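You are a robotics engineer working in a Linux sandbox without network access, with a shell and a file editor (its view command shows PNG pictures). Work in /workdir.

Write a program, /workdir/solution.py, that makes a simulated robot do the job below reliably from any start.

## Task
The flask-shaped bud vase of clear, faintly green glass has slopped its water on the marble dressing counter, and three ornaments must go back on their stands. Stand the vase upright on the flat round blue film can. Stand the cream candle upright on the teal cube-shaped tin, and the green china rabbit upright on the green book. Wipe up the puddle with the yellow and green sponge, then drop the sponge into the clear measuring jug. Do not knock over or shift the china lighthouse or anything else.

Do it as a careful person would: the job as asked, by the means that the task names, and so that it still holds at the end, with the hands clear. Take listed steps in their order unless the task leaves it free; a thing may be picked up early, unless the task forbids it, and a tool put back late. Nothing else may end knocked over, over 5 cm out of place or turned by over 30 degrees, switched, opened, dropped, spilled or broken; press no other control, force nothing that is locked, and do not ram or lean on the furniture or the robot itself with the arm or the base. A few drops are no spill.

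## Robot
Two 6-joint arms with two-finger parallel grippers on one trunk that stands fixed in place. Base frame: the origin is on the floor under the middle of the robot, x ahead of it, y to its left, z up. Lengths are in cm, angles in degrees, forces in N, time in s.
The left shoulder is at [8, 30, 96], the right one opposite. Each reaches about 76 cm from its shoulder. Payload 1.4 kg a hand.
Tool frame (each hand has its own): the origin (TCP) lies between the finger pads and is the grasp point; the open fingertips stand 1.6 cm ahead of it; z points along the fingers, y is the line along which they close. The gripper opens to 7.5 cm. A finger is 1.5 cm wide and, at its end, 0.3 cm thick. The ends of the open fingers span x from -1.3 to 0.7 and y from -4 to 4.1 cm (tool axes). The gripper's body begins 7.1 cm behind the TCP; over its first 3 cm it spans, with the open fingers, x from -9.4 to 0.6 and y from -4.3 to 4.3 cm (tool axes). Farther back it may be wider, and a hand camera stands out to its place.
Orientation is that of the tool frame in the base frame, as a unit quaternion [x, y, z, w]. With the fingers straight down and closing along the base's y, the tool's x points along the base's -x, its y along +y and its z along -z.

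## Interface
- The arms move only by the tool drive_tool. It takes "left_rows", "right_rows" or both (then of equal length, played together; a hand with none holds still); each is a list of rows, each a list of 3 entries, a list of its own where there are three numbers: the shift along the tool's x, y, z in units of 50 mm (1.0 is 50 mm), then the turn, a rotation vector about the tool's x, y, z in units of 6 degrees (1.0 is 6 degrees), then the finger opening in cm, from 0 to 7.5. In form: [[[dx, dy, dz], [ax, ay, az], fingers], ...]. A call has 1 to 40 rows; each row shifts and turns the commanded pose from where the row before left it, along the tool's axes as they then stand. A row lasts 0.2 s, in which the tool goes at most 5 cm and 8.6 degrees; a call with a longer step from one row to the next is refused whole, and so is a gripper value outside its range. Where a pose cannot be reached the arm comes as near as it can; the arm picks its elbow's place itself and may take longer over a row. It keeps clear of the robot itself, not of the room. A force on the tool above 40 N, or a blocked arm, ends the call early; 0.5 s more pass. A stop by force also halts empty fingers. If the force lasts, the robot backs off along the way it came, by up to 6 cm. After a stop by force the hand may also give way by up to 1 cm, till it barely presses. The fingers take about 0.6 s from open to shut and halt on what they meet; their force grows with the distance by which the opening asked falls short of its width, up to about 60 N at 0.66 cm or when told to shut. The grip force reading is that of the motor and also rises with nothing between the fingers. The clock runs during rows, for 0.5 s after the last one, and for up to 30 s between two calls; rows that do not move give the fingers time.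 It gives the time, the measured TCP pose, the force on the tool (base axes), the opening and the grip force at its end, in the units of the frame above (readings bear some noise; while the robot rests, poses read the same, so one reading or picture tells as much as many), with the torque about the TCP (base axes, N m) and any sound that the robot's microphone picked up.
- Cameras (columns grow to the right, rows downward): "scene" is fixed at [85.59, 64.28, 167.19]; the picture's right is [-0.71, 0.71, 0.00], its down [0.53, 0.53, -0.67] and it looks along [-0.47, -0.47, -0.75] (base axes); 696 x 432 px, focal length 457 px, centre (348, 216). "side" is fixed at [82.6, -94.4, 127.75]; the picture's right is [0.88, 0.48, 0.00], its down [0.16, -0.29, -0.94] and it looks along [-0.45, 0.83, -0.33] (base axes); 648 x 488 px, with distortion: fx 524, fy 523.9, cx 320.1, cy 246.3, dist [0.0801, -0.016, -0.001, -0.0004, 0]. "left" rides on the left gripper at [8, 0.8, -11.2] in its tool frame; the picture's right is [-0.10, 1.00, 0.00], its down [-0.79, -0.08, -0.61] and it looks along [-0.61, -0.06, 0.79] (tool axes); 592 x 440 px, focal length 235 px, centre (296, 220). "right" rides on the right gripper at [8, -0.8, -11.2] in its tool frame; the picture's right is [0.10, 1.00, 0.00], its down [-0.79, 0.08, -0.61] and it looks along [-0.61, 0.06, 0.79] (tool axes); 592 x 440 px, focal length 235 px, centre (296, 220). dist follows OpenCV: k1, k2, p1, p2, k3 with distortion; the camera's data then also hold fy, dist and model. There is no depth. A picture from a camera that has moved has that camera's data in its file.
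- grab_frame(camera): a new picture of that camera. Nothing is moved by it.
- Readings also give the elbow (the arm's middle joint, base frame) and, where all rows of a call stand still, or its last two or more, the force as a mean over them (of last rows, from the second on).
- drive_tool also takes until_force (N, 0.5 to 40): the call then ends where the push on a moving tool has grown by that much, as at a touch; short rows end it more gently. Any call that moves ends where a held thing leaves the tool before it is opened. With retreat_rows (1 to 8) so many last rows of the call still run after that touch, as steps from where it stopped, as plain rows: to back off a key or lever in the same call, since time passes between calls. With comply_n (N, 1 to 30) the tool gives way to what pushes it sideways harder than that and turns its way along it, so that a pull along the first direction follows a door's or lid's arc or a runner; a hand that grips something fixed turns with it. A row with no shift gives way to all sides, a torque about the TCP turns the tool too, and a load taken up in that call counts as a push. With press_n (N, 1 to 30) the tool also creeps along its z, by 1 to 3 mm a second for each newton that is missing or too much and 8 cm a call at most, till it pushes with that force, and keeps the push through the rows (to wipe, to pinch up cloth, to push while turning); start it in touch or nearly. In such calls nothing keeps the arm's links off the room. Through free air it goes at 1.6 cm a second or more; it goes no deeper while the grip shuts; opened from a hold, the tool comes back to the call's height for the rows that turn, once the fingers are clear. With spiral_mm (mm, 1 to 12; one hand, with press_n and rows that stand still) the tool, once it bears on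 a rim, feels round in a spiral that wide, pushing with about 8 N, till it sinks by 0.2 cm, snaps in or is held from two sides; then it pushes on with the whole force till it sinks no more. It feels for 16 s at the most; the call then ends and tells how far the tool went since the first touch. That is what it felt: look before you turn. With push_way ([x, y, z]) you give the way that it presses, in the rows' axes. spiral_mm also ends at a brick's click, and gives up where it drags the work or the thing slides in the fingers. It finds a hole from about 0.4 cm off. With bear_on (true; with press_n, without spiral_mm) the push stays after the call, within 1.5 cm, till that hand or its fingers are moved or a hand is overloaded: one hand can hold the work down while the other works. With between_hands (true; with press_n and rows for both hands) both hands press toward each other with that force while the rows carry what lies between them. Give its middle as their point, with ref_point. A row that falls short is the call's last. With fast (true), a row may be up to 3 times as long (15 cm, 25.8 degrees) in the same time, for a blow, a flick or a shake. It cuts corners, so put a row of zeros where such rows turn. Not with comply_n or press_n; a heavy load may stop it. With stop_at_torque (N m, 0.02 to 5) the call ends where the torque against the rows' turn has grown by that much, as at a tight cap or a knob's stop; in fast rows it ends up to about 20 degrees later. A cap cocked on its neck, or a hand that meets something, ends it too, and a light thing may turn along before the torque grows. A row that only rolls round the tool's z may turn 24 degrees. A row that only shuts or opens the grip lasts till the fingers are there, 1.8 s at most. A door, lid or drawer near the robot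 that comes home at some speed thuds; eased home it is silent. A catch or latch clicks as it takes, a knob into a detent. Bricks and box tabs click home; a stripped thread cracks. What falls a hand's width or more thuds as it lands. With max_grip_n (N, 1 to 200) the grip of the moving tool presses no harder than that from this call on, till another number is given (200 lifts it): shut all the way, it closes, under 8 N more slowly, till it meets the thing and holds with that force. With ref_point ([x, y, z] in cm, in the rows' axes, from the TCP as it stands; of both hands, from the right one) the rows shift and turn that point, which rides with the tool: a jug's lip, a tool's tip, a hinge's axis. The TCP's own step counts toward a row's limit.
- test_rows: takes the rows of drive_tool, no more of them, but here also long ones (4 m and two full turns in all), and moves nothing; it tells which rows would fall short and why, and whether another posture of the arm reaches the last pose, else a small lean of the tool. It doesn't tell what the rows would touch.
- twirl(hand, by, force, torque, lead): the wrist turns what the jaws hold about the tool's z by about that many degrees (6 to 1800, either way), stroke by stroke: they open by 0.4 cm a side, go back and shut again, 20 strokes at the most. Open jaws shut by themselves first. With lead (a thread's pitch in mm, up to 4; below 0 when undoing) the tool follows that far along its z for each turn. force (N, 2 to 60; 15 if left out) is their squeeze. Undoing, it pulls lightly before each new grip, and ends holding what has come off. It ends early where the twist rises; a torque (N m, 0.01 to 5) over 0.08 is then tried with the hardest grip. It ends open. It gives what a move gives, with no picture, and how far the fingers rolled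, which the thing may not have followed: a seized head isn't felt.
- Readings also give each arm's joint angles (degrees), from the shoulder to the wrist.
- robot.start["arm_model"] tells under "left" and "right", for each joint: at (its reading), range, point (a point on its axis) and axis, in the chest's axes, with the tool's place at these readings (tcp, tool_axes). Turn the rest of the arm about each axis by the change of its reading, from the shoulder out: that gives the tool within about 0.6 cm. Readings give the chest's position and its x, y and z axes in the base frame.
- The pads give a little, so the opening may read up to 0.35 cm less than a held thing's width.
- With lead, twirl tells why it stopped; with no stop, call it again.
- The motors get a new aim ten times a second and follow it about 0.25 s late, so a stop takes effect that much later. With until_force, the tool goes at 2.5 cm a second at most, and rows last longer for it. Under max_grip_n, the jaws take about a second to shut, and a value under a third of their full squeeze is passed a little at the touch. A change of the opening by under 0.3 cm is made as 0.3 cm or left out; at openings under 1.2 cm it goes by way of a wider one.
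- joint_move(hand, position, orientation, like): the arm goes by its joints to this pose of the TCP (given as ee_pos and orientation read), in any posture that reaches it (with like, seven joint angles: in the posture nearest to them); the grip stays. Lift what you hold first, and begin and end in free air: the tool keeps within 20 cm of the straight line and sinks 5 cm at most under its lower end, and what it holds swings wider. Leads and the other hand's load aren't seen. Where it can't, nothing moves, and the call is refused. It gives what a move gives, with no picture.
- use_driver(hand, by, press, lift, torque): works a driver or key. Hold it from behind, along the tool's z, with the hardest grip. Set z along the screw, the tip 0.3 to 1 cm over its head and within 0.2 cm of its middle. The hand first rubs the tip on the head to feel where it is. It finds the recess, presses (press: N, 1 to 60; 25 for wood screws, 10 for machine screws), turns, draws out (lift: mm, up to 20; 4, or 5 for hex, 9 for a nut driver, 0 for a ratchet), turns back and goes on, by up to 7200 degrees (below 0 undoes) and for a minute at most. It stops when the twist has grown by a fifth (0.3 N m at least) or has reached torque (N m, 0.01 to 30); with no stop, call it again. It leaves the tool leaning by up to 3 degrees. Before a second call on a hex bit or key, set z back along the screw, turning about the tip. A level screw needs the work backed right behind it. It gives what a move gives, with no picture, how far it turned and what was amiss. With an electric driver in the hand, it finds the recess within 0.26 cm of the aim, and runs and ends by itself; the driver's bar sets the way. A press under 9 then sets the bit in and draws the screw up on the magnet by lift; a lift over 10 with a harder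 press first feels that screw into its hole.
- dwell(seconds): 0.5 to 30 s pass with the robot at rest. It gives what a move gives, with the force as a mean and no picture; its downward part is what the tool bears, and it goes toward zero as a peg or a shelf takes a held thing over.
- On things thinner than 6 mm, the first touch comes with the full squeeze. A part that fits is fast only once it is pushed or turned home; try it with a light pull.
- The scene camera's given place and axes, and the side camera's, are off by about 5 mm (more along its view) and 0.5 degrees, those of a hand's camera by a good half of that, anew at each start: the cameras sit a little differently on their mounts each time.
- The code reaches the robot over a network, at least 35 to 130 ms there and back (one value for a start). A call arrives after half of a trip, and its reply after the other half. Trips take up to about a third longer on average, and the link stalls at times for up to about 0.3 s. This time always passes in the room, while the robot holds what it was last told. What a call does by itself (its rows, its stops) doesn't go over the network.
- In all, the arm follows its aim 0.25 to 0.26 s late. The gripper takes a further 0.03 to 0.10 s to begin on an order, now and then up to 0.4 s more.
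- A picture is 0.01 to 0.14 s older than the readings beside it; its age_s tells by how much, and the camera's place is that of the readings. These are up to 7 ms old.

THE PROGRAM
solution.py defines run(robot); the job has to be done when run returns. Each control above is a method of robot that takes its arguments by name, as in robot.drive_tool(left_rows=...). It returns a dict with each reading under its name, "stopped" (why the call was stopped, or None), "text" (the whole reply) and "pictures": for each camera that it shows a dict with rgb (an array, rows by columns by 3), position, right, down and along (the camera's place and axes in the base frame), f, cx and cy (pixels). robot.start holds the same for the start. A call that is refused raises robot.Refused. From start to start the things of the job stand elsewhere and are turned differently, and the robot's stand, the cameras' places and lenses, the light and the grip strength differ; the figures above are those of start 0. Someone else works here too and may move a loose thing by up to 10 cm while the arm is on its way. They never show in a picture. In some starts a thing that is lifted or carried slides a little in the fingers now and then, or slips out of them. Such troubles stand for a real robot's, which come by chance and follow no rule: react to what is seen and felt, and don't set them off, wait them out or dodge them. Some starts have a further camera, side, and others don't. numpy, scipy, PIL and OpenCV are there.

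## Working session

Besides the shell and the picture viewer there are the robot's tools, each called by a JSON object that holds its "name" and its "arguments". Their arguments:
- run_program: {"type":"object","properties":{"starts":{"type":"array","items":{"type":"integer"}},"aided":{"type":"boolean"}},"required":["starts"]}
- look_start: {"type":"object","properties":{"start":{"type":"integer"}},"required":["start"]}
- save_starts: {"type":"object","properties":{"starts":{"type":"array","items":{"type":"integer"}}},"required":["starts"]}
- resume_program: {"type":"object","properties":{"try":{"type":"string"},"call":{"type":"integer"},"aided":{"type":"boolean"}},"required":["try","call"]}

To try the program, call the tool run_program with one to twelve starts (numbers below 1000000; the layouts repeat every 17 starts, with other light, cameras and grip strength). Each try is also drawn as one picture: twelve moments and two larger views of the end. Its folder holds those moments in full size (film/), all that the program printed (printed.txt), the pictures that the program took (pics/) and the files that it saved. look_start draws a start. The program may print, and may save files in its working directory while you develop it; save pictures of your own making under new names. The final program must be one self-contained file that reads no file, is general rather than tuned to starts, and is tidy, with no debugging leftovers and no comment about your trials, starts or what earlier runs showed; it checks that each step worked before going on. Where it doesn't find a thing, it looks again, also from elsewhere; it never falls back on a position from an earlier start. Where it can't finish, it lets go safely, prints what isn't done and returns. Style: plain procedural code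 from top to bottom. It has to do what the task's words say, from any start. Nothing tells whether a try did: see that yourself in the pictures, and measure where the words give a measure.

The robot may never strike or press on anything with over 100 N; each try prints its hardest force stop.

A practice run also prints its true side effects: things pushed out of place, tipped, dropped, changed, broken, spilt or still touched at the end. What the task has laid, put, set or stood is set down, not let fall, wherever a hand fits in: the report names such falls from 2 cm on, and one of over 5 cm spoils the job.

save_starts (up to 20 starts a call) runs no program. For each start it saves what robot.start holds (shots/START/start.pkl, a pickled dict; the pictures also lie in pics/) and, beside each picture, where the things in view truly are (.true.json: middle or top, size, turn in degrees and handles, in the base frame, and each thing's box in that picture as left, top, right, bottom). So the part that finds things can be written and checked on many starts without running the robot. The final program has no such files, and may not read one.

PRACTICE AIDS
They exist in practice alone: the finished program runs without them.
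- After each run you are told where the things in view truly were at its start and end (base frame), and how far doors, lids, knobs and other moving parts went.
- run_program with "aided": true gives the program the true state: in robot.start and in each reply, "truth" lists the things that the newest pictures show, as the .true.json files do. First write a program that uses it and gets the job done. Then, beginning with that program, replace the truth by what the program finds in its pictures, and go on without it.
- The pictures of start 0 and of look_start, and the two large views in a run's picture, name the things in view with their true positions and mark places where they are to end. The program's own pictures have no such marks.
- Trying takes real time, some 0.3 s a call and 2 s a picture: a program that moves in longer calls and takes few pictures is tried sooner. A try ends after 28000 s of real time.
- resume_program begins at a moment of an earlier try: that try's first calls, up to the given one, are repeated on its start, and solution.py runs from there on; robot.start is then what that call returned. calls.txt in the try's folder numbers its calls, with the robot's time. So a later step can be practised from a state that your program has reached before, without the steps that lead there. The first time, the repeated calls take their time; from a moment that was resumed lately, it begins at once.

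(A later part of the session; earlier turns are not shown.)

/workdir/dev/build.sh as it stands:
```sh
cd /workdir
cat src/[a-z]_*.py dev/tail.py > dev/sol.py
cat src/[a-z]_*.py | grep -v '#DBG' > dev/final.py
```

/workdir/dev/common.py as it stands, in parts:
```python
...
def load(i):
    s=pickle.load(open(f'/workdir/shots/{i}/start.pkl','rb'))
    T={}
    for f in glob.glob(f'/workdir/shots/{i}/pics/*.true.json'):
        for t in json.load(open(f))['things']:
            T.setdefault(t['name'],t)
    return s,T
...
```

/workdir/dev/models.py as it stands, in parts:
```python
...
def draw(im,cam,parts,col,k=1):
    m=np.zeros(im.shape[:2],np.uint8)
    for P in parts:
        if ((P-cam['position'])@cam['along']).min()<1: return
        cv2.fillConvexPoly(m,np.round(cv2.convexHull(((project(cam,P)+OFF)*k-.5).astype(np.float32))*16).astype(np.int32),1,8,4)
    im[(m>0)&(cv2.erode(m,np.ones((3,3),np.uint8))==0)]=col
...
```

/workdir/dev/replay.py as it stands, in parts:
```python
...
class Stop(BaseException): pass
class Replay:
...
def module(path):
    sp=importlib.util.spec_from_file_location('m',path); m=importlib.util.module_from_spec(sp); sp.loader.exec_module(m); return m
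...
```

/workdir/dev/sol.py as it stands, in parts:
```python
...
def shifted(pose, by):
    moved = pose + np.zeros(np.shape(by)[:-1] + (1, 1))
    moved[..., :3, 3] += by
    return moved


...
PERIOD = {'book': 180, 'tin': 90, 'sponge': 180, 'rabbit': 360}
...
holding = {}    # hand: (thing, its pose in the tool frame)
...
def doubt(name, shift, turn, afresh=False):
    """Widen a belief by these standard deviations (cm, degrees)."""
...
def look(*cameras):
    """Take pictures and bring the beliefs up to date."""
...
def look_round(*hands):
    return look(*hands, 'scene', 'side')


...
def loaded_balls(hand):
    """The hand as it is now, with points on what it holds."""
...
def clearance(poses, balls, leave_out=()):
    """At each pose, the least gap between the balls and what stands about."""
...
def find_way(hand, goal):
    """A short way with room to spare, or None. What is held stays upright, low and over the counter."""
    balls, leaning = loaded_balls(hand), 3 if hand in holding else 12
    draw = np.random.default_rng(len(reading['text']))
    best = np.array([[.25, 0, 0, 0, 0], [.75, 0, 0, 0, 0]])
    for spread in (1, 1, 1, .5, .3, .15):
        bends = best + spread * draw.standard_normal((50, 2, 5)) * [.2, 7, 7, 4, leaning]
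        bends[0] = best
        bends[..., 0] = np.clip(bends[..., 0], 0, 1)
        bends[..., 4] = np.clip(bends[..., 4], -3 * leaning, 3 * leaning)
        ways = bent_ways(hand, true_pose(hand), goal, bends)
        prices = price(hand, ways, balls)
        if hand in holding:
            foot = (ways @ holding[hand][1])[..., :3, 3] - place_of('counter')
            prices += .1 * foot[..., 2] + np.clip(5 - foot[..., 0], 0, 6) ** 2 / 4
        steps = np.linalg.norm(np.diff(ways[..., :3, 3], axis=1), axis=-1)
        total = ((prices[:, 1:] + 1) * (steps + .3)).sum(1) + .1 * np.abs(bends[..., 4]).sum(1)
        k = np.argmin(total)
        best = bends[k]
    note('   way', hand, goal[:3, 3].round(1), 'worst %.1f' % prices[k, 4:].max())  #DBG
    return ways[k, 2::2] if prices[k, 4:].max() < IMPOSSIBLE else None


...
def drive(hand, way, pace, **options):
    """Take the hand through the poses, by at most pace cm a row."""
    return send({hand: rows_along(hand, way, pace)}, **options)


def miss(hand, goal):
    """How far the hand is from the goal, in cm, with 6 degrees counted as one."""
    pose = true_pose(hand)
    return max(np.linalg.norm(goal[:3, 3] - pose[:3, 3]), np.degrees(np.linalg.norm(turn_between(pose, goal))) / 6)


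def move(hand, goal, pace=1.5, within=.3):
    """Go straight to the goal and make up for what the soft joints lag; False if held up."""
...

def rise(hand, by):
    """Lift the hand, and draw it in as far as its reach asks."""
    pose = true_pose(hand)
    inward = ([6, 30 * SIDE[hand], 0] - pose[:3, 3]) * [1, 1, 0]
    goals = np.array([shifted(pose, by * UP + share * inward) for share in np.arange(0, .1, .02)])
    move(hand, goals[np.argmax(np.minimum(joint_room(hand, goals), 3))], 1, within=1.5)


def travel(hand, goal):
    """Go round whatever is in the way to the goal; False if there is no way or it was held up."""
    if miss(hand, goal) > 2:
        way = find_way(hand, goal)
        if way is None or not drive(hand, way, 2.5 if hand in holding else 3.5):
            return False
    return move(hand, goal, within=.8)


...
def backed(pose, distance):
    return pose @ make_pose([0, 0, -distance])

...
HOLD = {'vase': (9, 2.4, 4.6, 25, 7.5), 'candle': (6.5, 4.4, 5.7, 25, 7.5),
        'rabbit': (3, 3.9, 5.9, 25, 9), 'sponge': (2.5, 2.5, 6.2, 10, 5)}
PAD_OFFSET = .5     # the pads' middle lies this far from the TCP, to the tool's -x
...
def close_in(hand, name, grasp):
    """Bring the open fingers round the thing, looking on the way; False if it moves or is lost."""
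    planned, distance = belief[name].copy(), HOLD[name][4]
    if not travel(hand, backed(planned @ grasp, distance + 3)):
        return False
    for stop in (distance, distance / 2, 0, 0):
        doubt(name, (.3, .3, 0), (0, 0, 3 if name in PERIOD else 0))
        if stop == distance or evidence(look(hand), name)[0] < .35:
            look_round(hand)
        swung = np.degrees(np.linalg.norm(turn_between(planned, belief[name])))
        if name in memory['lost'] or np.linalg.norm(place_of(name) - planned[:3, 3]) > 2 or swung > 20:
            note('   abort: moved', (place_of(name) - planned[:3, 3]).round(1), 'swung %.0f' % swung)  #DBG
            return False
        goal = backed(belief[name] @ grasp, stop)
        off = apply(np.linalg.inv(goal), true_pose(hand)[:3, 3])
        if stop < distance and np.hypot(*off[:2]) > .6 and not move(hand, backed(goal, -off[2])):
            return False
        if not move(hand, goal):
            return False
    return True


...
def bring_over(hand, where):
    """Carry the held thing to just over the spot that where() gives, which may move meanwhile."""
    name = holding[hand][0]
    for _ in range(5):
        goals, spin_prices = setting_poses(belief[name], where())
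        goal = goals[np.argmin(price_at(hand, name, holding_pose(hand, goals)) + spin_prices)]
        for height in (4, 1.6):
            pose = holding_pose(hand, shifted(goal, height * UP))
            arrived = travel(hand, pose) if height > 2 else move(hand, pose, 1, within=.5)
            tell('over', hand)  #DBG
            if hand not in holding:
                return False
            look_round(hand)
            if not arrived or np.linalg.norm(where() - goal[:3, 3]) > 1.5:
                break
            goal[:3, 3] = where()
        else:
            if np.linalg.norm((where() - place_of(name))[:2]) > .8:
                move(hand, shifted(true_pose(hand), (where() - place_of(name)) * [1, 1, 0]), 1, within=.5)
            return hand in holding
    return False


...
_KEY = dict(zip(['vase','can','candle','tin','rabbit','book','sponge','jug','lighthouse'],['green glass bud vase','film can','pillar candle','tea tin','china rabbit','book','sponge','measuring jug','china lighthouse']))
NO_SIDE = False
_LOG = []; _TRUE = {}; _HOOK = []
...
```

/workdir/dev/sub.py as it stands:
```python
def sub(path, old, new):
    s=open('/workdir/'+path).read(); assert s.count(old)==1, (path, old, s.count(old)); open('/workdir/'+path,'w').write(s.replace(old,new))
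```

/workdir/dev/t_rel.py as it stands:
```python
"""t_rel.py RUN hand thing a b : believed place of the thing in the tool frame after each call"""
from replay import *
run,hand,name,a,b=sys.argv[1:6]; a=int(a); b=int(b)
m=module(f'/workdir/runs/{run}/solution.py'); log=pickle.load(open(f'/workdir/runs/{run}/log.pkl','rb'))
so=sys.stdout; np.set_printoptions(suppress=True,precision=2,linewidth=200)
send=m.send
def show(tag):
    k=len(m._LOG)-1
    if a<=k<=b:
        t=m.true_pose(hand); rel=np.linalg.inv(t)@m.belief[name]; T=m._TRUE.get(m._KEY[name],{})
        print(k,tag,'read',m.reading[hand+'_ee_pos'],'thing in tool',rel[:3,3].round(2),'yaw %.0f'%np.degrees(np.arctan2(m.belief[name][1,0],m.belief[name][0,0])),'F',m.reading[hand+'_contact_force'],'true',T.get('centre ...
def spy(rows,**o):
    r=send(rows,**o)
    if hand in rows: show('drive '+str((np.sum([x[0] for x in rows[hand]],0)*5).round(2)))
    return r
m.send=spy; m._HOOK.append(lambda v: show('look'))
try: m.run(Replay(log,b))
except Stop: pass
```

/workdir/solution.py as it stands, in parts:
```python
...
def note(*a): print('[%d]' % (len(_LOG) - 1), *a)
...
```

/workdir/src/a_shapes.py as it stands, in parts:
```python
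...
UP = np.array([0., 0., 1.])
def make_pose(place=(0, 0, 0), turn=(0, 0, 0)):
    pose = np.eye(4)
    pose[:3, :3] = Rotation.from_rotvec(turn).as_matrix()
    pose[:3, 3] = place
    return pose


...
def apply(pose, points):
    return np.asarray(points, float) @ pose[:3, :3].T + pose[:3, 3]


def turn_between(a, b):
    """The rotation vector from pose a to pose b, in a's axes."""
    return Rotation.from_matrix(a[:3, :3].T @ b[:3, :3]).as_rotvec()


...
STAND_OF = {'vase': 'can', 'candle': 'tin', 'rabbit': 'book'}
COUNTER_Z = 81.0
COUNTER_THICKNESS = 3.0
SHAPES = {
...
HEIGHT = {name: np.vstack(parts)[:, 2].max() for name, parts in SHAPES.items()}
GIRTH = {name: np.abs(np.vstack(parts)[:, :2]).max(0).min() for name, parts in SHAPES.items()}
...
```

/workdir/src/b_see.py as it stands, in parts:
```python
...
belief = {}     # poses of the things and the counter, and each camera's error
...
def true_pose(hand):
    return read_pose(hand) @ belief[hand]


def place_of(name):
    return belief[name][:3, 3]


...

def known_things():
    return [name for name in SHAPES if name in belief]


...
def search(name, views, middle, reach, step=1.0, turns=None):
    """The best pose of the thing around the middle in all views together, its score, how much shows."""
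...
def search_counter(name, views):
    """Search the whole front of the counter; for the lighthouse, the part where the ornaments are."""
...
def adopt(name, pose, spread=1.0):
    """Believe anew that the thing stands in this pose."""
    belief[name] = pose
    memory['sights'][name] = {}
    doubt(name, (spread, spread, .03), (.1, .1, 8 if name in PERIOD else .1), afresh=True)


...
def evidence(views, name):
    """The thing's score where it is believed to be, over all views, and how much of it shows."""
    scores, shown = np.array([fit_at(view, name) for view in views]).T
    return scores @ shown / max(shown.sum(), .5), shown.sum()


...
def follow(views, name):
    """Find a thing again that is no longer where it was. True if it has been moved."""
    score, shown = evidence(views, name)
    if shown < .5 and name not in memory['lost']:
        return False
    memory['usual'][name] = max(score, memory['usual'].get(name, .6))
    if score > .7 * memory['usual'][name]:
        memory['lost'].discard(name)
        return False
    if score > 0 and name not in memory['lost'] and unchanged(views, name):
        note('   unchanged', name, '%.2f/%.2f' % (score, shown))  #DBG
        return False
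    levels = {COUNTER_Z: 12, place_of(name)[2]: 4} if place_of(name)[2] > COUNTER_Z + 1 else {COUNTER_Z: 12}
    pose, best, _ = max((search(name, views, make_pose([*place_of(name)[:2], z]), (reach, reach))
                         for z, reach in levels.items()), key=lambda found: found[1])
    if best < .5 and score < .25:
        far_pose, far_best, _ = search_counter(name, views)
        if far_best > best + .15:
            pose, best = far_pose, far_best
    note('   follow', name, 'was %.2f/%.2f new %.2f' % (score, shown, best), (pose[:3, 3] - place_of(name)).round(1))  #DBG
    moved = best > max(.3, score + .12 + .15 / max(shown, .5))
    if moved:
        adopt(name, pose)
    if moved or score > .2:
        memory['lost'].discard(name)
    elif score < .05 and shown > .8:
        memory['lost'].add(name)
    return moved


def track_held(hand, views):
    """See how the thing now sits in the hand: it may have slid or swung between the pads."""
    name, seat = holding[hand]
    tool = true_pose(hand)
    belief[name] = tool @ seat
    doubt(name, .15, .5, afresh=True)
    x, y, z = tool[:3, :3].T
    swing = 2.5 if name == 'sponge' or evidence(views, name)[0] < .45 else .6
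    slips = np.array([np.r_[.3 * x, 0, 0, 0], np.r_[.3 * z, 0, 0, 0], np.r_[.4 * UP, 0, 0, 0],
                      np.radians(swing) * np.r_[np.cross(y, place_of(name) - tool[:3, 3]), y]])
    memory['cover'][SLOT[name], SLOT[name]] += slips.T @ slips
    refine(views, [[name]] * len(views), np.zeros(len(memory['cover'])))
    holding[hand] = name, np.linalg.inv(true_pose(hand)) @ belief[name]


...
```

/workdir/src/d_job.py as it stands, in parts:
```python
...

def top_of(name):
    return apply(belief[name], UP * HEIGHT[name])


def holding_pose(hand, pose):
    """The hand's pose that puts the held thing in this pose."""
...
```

View /workdir/view/a.png

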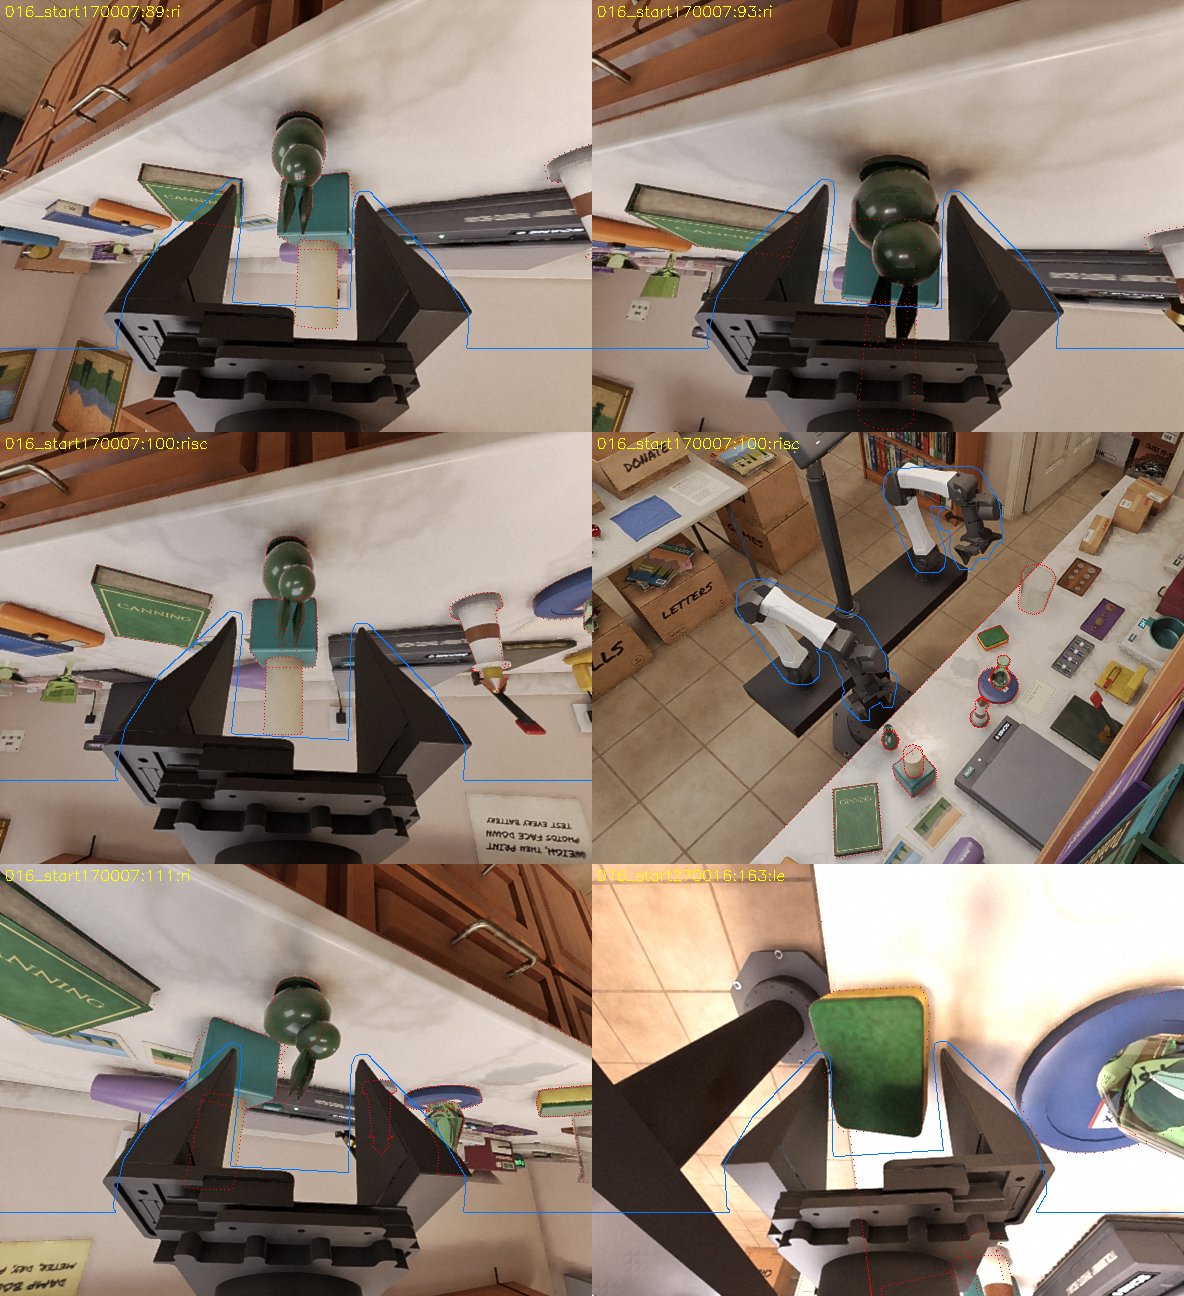

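```bash
cd /workdir/dev
python - <<'E'
from sub import sub
sub('src/b_see.py','''    levels = {COUNTER_Z: 12, place_of(name)[2]: 4} if place_of(name)[2] > COUNTER_Z + 1 else {COUNTER_Z: 12}
    pose, best, _ = max((search(name, views, make_pose([*place_of(name)[:2], z]), (reach, reach))
                         for z, reach in levels.items()), key=lambda found: found[1])
    if best < .5 and score < .25:
        far_pose, far_best, _ = search_counter(name, views)
        if far_best > best + .15:
            pose, best = far_pose, far_best
''','''    areas = [([*place_of(name)[:2], COUNTER_Z], 12)]
    areas += [(top_of(stand), GIRTH[stand]) for stand in STAND_OF.values() if stand in belief and name in LOOSE
              and np.linalg.norm((place_of(stand) - place_of(name))[:2]) < 16]
    pose, best, _ = max((search(name, views, make_pose(middle), (reach, reach)) for middle, reach in areas),
                        key=lambda found: found[1])
    if best < .5 and score < .25:
        far_pose, far_best, _ = search_counter(name, views)
        if far_best > max(best + .15, .42):
            pose, best = far_pose, far_best
''')
sub('src/a_shapes.py','''COUNTER_Z = 81.0
''','''LOOSE = (*STAND_OF, 'sponge')     # what the hands carry
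COUNTER_Z = 81.0
''')
sub('src/b_see.py','''def known_things():''','''def top_of(name):
    return apply(belief[name], UP * HEIGHT[name])


def known_things():''')
sub('src/d_job.py','''def top_of(name):
    return apply(belief[name], UP * HEIGHT[name])


''','')
sub('src/b_see.py','''def track_held(hand, views):''','''def check_facing(views, name):
    """From near by, try again which way the thing faces."""
    turns = np.radians(np.arange(0, 360, 15))
    pose, best, _ = search(name, views, belief[name], (.6, .6), .3, turns)
    swung = np.degrees(np.linalg.norm(turn_between(pose, belief[name])))
    note('   facing %.0f was %.2f new %.2f' % (swung, evidence(views, name)[0], best))  #DBG
    if swung > 20 and best > search(name, views, belief[name], (.6, .6), .3, [0])[1] + .04:
        adopt(name, pose, .3)


def track_held(hand, views):''')
E
cat > t_face.py <<'E'
"""t_face.py RUNPREFIX..: at the first close look at the rabbit: yaw error before, and of a fresh search (current build's functions on recorded views)"""
from replay import *
from multiprocessing import Pool
import glob
def one(run):
    m=module(f'/workdir/runs/{run}/solution.py'); log=pickle.load(open(f'/workdir/runs/{run}/log.pkl','rb')); out=[]; so=sys.stdout
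    def yaw(p): return np.degrees(np.arctan2(p[1,0],p[0,0]))
    def hook(views):
        h=views[0]['camera']
        if h in m.SIDE and len(views)>1 and 'rabbit' in m.belief and not m.holding and np.linalg.norm(m.true_pose(h)[:3,3]-m.place_of('rabbit'))<16.5 and 'china rabbit' in m._TRUE and len(out)<2:
            t=m._TRUE['china rabbit']['yaw']-60; e=lambda p:int((yaw(p)-t+180)%360-180)
            pose,best,_=m.search('rabbit',views,m.belief['rabbit'],(.6,.6),.3,np.radians(np.arange(0,360,15)))
            now=m.search('rabbit',views,m.belief['rabbit'],(.6,.6),.3,[0])[1]
            out.append('%d: err %d (%.2f) -> %d (%.2f)'%(len(m._LOG)-1,e(m.belief['rabbit']),now,e(pose),best))
            if m.evidence(views[:1],'rabbit')[1]>.7 and len(m._LOG)>70: raise Stop()
    m._HOOK.append(hook)
    try: m.run(Replay(log,140))
    except Stop: pass
    sys.stdout=so; return run,out
if __name__=='__main__':
    runs=[d.split('/')[-1] for a in sys.argv[1:] for d in sorted(glob.glob(f'/workdir/runs/{a}*'))]
    with Pool(2) as p:
        for r in p.imap(one,runs): print(*r)
E
timeout 570 python t_face.py 016 013
```

```text
016_start100005 ['98: err 0 (0.57) -> 0 (0.57)']
016_start130003 ['90: err 1 (0.66) -> 1 (0.66)']
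016_start170007 ['86: err -174 (0.69) -> 5 (0.76)']
016_start180008 ['83: err -2 (0.60) -> -2 (0.60)']
016_start230012 ['90: err 6 (0.62) -> 6 (0.62)']
016_start260015 ['61: err 1 (0.62) -> -103 (0.56)', '110: err 1 (0.46) -> 1 (0.46)']
016_start270016 ['109: err 0 (0.78) -> 0 (0.78)']
016_start310019 ['85: err -3 (0.72) -> -3 (0.72)']
016_start320020 ['89: err -2 (0.56) -> -2 (0.56)']
016_start350023 ['114: err 4 (0.61) -> 4 (0.61)']
016_start420029 ['111: err 4 (0.63) -> 4 (0.63)']
016_start480035 ['82: err 0 (0.63) -> 0 (0.63)']
013_start100005 []
013_start123456 ['80: err 1 (0.61) -> 1 (0.61)']
013_start200017 ['95: err -3 (0.66) -> -3 (0.66)']
013_start300022 ['78: err -6 (0.57) -> -6 (0.57)']
013_start400001 ['79: err 7 (0.52) -> 22 (0.52)']
013_start500011 ['98: err 3 (0.73) -> 3 (0.73)']
013_start600020 ['80: err 0 (0.77) -> 0 (0.77)']
013_start654321 ['91: err 0 (0.72) -> 15 (0.72)']
013_start700003 ['84: err 0 (0.63) -> 0 (0.63)']
013_start800009 ['81: err -5 (0.65) -> -5 (0.65)']
013_start900024 ['112: err 6 (0.70) -> 6 (0.70)']
013_start987654 ['83: err 2 (0.70) -> 2 (0.70)']
```

```bash
cd /workdir/dev; python - <<'E'
from sub import sub
sub('src/b_see.py','''    turns = np.radians(np.arange(0, 360, 15))
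    pose, best, _ = search(name, views, belief[name], (.6, .6), .3, turns)
    swung = np.degrees(np.linalg.norm(turn_between(pose, belief[name])))
    note('   facing %.0f was %.2f new %.2f' % (swung, evidence(views, name)[0], best))  #DBG
    if swung > 20 and best > search(name, views, belief[name], (.6, .6), .3, [0])[1] + .04:
        adopt(name, pose, .3)
''','''    (_, score, _), (pose, best, _) = (search(name, views, belief[name], (.6, .6), .3, np.radians(turns))
                                      for turns in ([-15, 0, 15], range(30, 331, 15)))
    if best > score + .04:
        note('   FAIL facing was %.2f new %.2f' % (score, best))  #DBG
        adopt(name, pose, .3)
''')
sub('src/c_move.py','''def rise(hand, by):''','''def line_up(hand, goal):
    """Come to the goal along the fingers. With the joints' slack so taken up, the hand goes on straight."""
    for _ in range(4):
        off = apply(np.linalg.inv(goal), true_pose(hand)[:3, 3])
        note('   line up', off.round(2))  #DBG
        if (np.abs(off) < [.7, .25, .6]).all():
            break
        if not drive(hand, [backed(goal, 2.5), goal], 1.5):
            return False
    return miss(hand, goal) < 1.3


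def rise(hand, by):''')
sub('src/d_job.py','''    for stop in (distance, distance / 2, 0, 0):
        doubt(name, (.3, .3, 0), (0, 0, 3 if name in PERIOD else 0))
        if stop == distance or evidence(look(hand), name)[0] < .35:
            look_round(hand)
''','''    for k, stop in enumerate((distance, distance, distance / 2, 0, 0)):
        doubt(name, (.3, .3, 0), (0, 0, 3 if name in PERIOD else 0))
        if k == 0 or evidence(look(hand), name)[0] < .35:
            views = look_round(hand)
        if k == 0 and name == 'rabbit':
            check_facing(views, name)
''')
sub('src/d_job.py','''        if stop < distance and np.hypot(*off[:2]) > .6 and not move(hand, backed(goal, -off[2])):
            return False
        if not move(hand, goal):
            return False
''','''        note('   entry', k, off.round(2))  #DBG
        if stop < distance and abs(off[1]) > .6 and not move(hand, backed(goal, -off[2])):
            return False
        if not (move if stop < distance else line_up)(hand, goal):
            return False
''')
sub('src/d_job.py',"'sponge': (2.5, 2.5, 6.2, 10, 5)}","'sponge': (2.5, 2.5, 6.2, 10, 3.8)}")
sub('src/c_move.py','''    for spread in (1, 1, 1, .5, .3, .15):
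        bends = best + spread * draw.standard_normal((50, 2, 5)) * [.2, 7, 7, 4, leaning]
''','''    for spread, share in [(1, 1)] * 3 + [(.8, .3), (.4, .3)] * 4 + [(.15, .5)] * 2:
        changes = draw.standard_normal((50, 2, 5)) * (draw.random((50, 2, 5)) < share)
        bends = best + spread * changes * [.2, 7, 7, 4, leaning]
''')
sub('src/c_move.py','''            prices += .1 * foot[..., 2] + np.clip''','''            prices += .2 * np.abs(foot[..., 2] - 2.2) + np.clip''')
sub('src/c_move.py',"2.5 if hand in holding else 3.5","2 if hand in holding else 3.5")
sub('src/d_job.py',"for height in (4, 1.6):","for height in (3, 1.5):")
E
sh build.sh
cat > t_way.py <<'E'
"""t_way.py RUN..: for each carry in the recorded run, the old way and the way that the current build finds"""
from replay import *
import time,glob
new=module('/workdir/dev/sol.py'); new.note=lambda *a:None
for run in sys.argv[1:]:
    m=module(f'/workdir/runs/{run}/solution.py'); log=pickle.load(open(f'/workdir/runs/{run}/log.pkl','rb')); so=sys.stdout; fw=m.find_way
    np.set_printoptions(suppress=True,precision=1,linewidth=200)
    def spy(hand,goal):
        w=fw(hand,goal)
        if hand in m.holding and m.holding[hand][0]!='sponge':
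            for s in ('reading','belief','holding','memory'): getattr(new,s).clear(); getattr(new,s).update(getattr(m,s))
            t=time.process_time(); w2=new.find_way(hand,m.shifted(goal,[0,0,-1])); t=time.process_time()-t
            for tag,x in (('old',w),('new %.1fs'%t,w2)):
                f=(x@m.holding[hand][1])[:,:3,3]; L=np.linalg.norm(np.diff(f,axis=0),axis=1)
                print(m.holding[hand][0],tag,'z',f[:,2]-81,'len %.0f'%L.sum(),'gap %.1f'%m.clearance(x,m.loaded_balls(hand)).min(),'mean z %.1f'%((f[1:,2]-81)@L/L.sum()),file=so)
        return w
    m.find_way=spy
    try: m.run(Replay(log,125))
    except Stop: pass
    sys.stdout=so
E
python t_way.py 016_start260015 016_start320020 & python t_way.py 016_start130003 016_start230012 > /tmp/o2; wait; cat /tmp/o2
```

```text
vase old z [4.  4.8 5.7 6.5 6.4 6.2 6.1 5.9 5.9 5.9 5.9 5.9] len 13 gap 3.3 mean z 5.9
vase new 0.9s z [3.3 3.4 3.5 3.6 4.  4.4 4.8 5.2 5.1 5.  5.  4.9] len 14 gap 3.0 mean z 4.8
candle old z [ 3.7  4.4  5.1  5.8  7.   8.2  9.5 10.7 11.  11.4 11.7 12.1] len 22 gap 2.4 mean z 9.7
candle new 1.1s z [ 3.4  3.9  4.3  4.7  6.3  7.9  9.4 11.  11.  11.  11.  11.1] len 21 gap 2.7 mean z 9.3
rabbit old z [2.5 2.5 2.4 2.4 3.2 4.  4.9 5.7 5.9 6.1 6.3 6.5] len 22 gap 3.2 mean z 4.6
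rabbit new 0.7s z [2.4 2.3 2.2 2.1 3.  3.9 4.8 5.7 5.6 5.6 5.6 5.5] len 22 gap 3.0 mean z 4.1
vase old z [3.6 3.8 4.  4.1 4.4 4.7 5.  5.3 5.5 5.6 5.8 5.9] len 22 gap 3.1 mean z 4.9
vase new 0.9s z [3.1 2.7 2.3 1.9 2.7 3.5 4.4 5.2 5.1 5.1 5.  4.9] len 22 gap 3.0 mean z 4.0
candle old z [ 4.7  6.   7.4  8.8 10.7 12.7 14.7 16.7 15.5 14.4 13.2 12.1] len 38 gap 1.1 mean z 12.5
candle new 1.1s z [ 3.1  2.9  2.7  2.5  4.9  7.3  9.7 12.1 11.8 11.6 11.3 11.1] len 43 gap 2.1 mean z 7.5
rabbit old z [2.  2.  2.  1.9 2.9 3.8 4.7 5.6 5.8 6.  6.2 6.4] len 23 gap 3.1 mean z 4.4
rabbit new 0.8s z [2.1 2.1 2.2 2.3 3.1 3.8 4.6 5.4 5.4 5.4 5.4 5.4] len 22 gap 3.0 mean z 4.0
vase old z [3.3 3.8 4.3 4.8 5.1 5.3 5.6 5.9 5.9 5.9 5.9 5.9] len 16 gap 3.2 mean z 5.2
vase new 0.9s z [3.4 4.  4.5 5.1 5.1 5.1 5.1 5.2 5.1 5.  5.  4.9] len 15 gap 2.9 mean z 4.8
candle old z [ 5.3  7.5  9.8 12.1 12.3 12.5 12.7 12.9 12.7 12.5 12.3 12. ] len 26 gap 2.5 mean z 11.4
candle new 1.2s z [ 2.8  2.7  2.6  2.4  4.1  5.8  7.5  9.2  9.7 10.1 10.6 11. ] len 27 gap 1.9 mean z 7.8
rabbit old z [3.2 3.2 3.1 3.1 4.  4.8 5.7 6.5 6.5 6.5 6.5 6.5] len 23 gap 3.3 mean z 5.2
rabbit new 0.6s z [2.9 2.5 2.2 1.9 2.8 3.8 4.7 5.7 5.6 5.6 5.5 5.5] len 23 gap 3.0 mean z 4.2
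vase old z [2.  1.9 1.8 1.7 2.6 3.5 4.4 5.3 5.5 5.6 5.8 5.9] len 25 gap 3.5 mean z 4.0
vase new 0.9s z [2.1 2.1 2.1 2.2 2.9 3.6 4.3 5.  5.  4.9 4.9 4.9] len 24 gap 3.0 mean z 3.7
candle old z [ 4.   4.4  4.9  5.3  6.6  7.8  9.1 10.3 10.8 11.2 11.6 12. ] len 17 gap 2.8 mean z 9.7
candle new 0.9s z [ 3.9  4.4  4.8  5.3  6.7  8.1  9.5 10.9 10.9 11.  11.  11. ] len 17 gap 2.6 mean z 9.4
rabbit old z [1.7 1.8 1.8 1.8 2.8 3.8 4.7 5.7 5.9 6.1 6.3 6.5] len 25 gap 2.9 mean z 4.5
rabbit new 1.0s z [2.5 3.4 4.2 5.1 5.3 5.5 5.7 5.9 5.8 5.7 5.6 5.5] len 23 gap 2.8 mean z 4.9
```

```bash
cd /workdir; sh dev/build.sh; sed 's/^NO_SIDE = False/NO_SIDE = True/' dev/sol.py > solution.py
```

```text
(no output)
```

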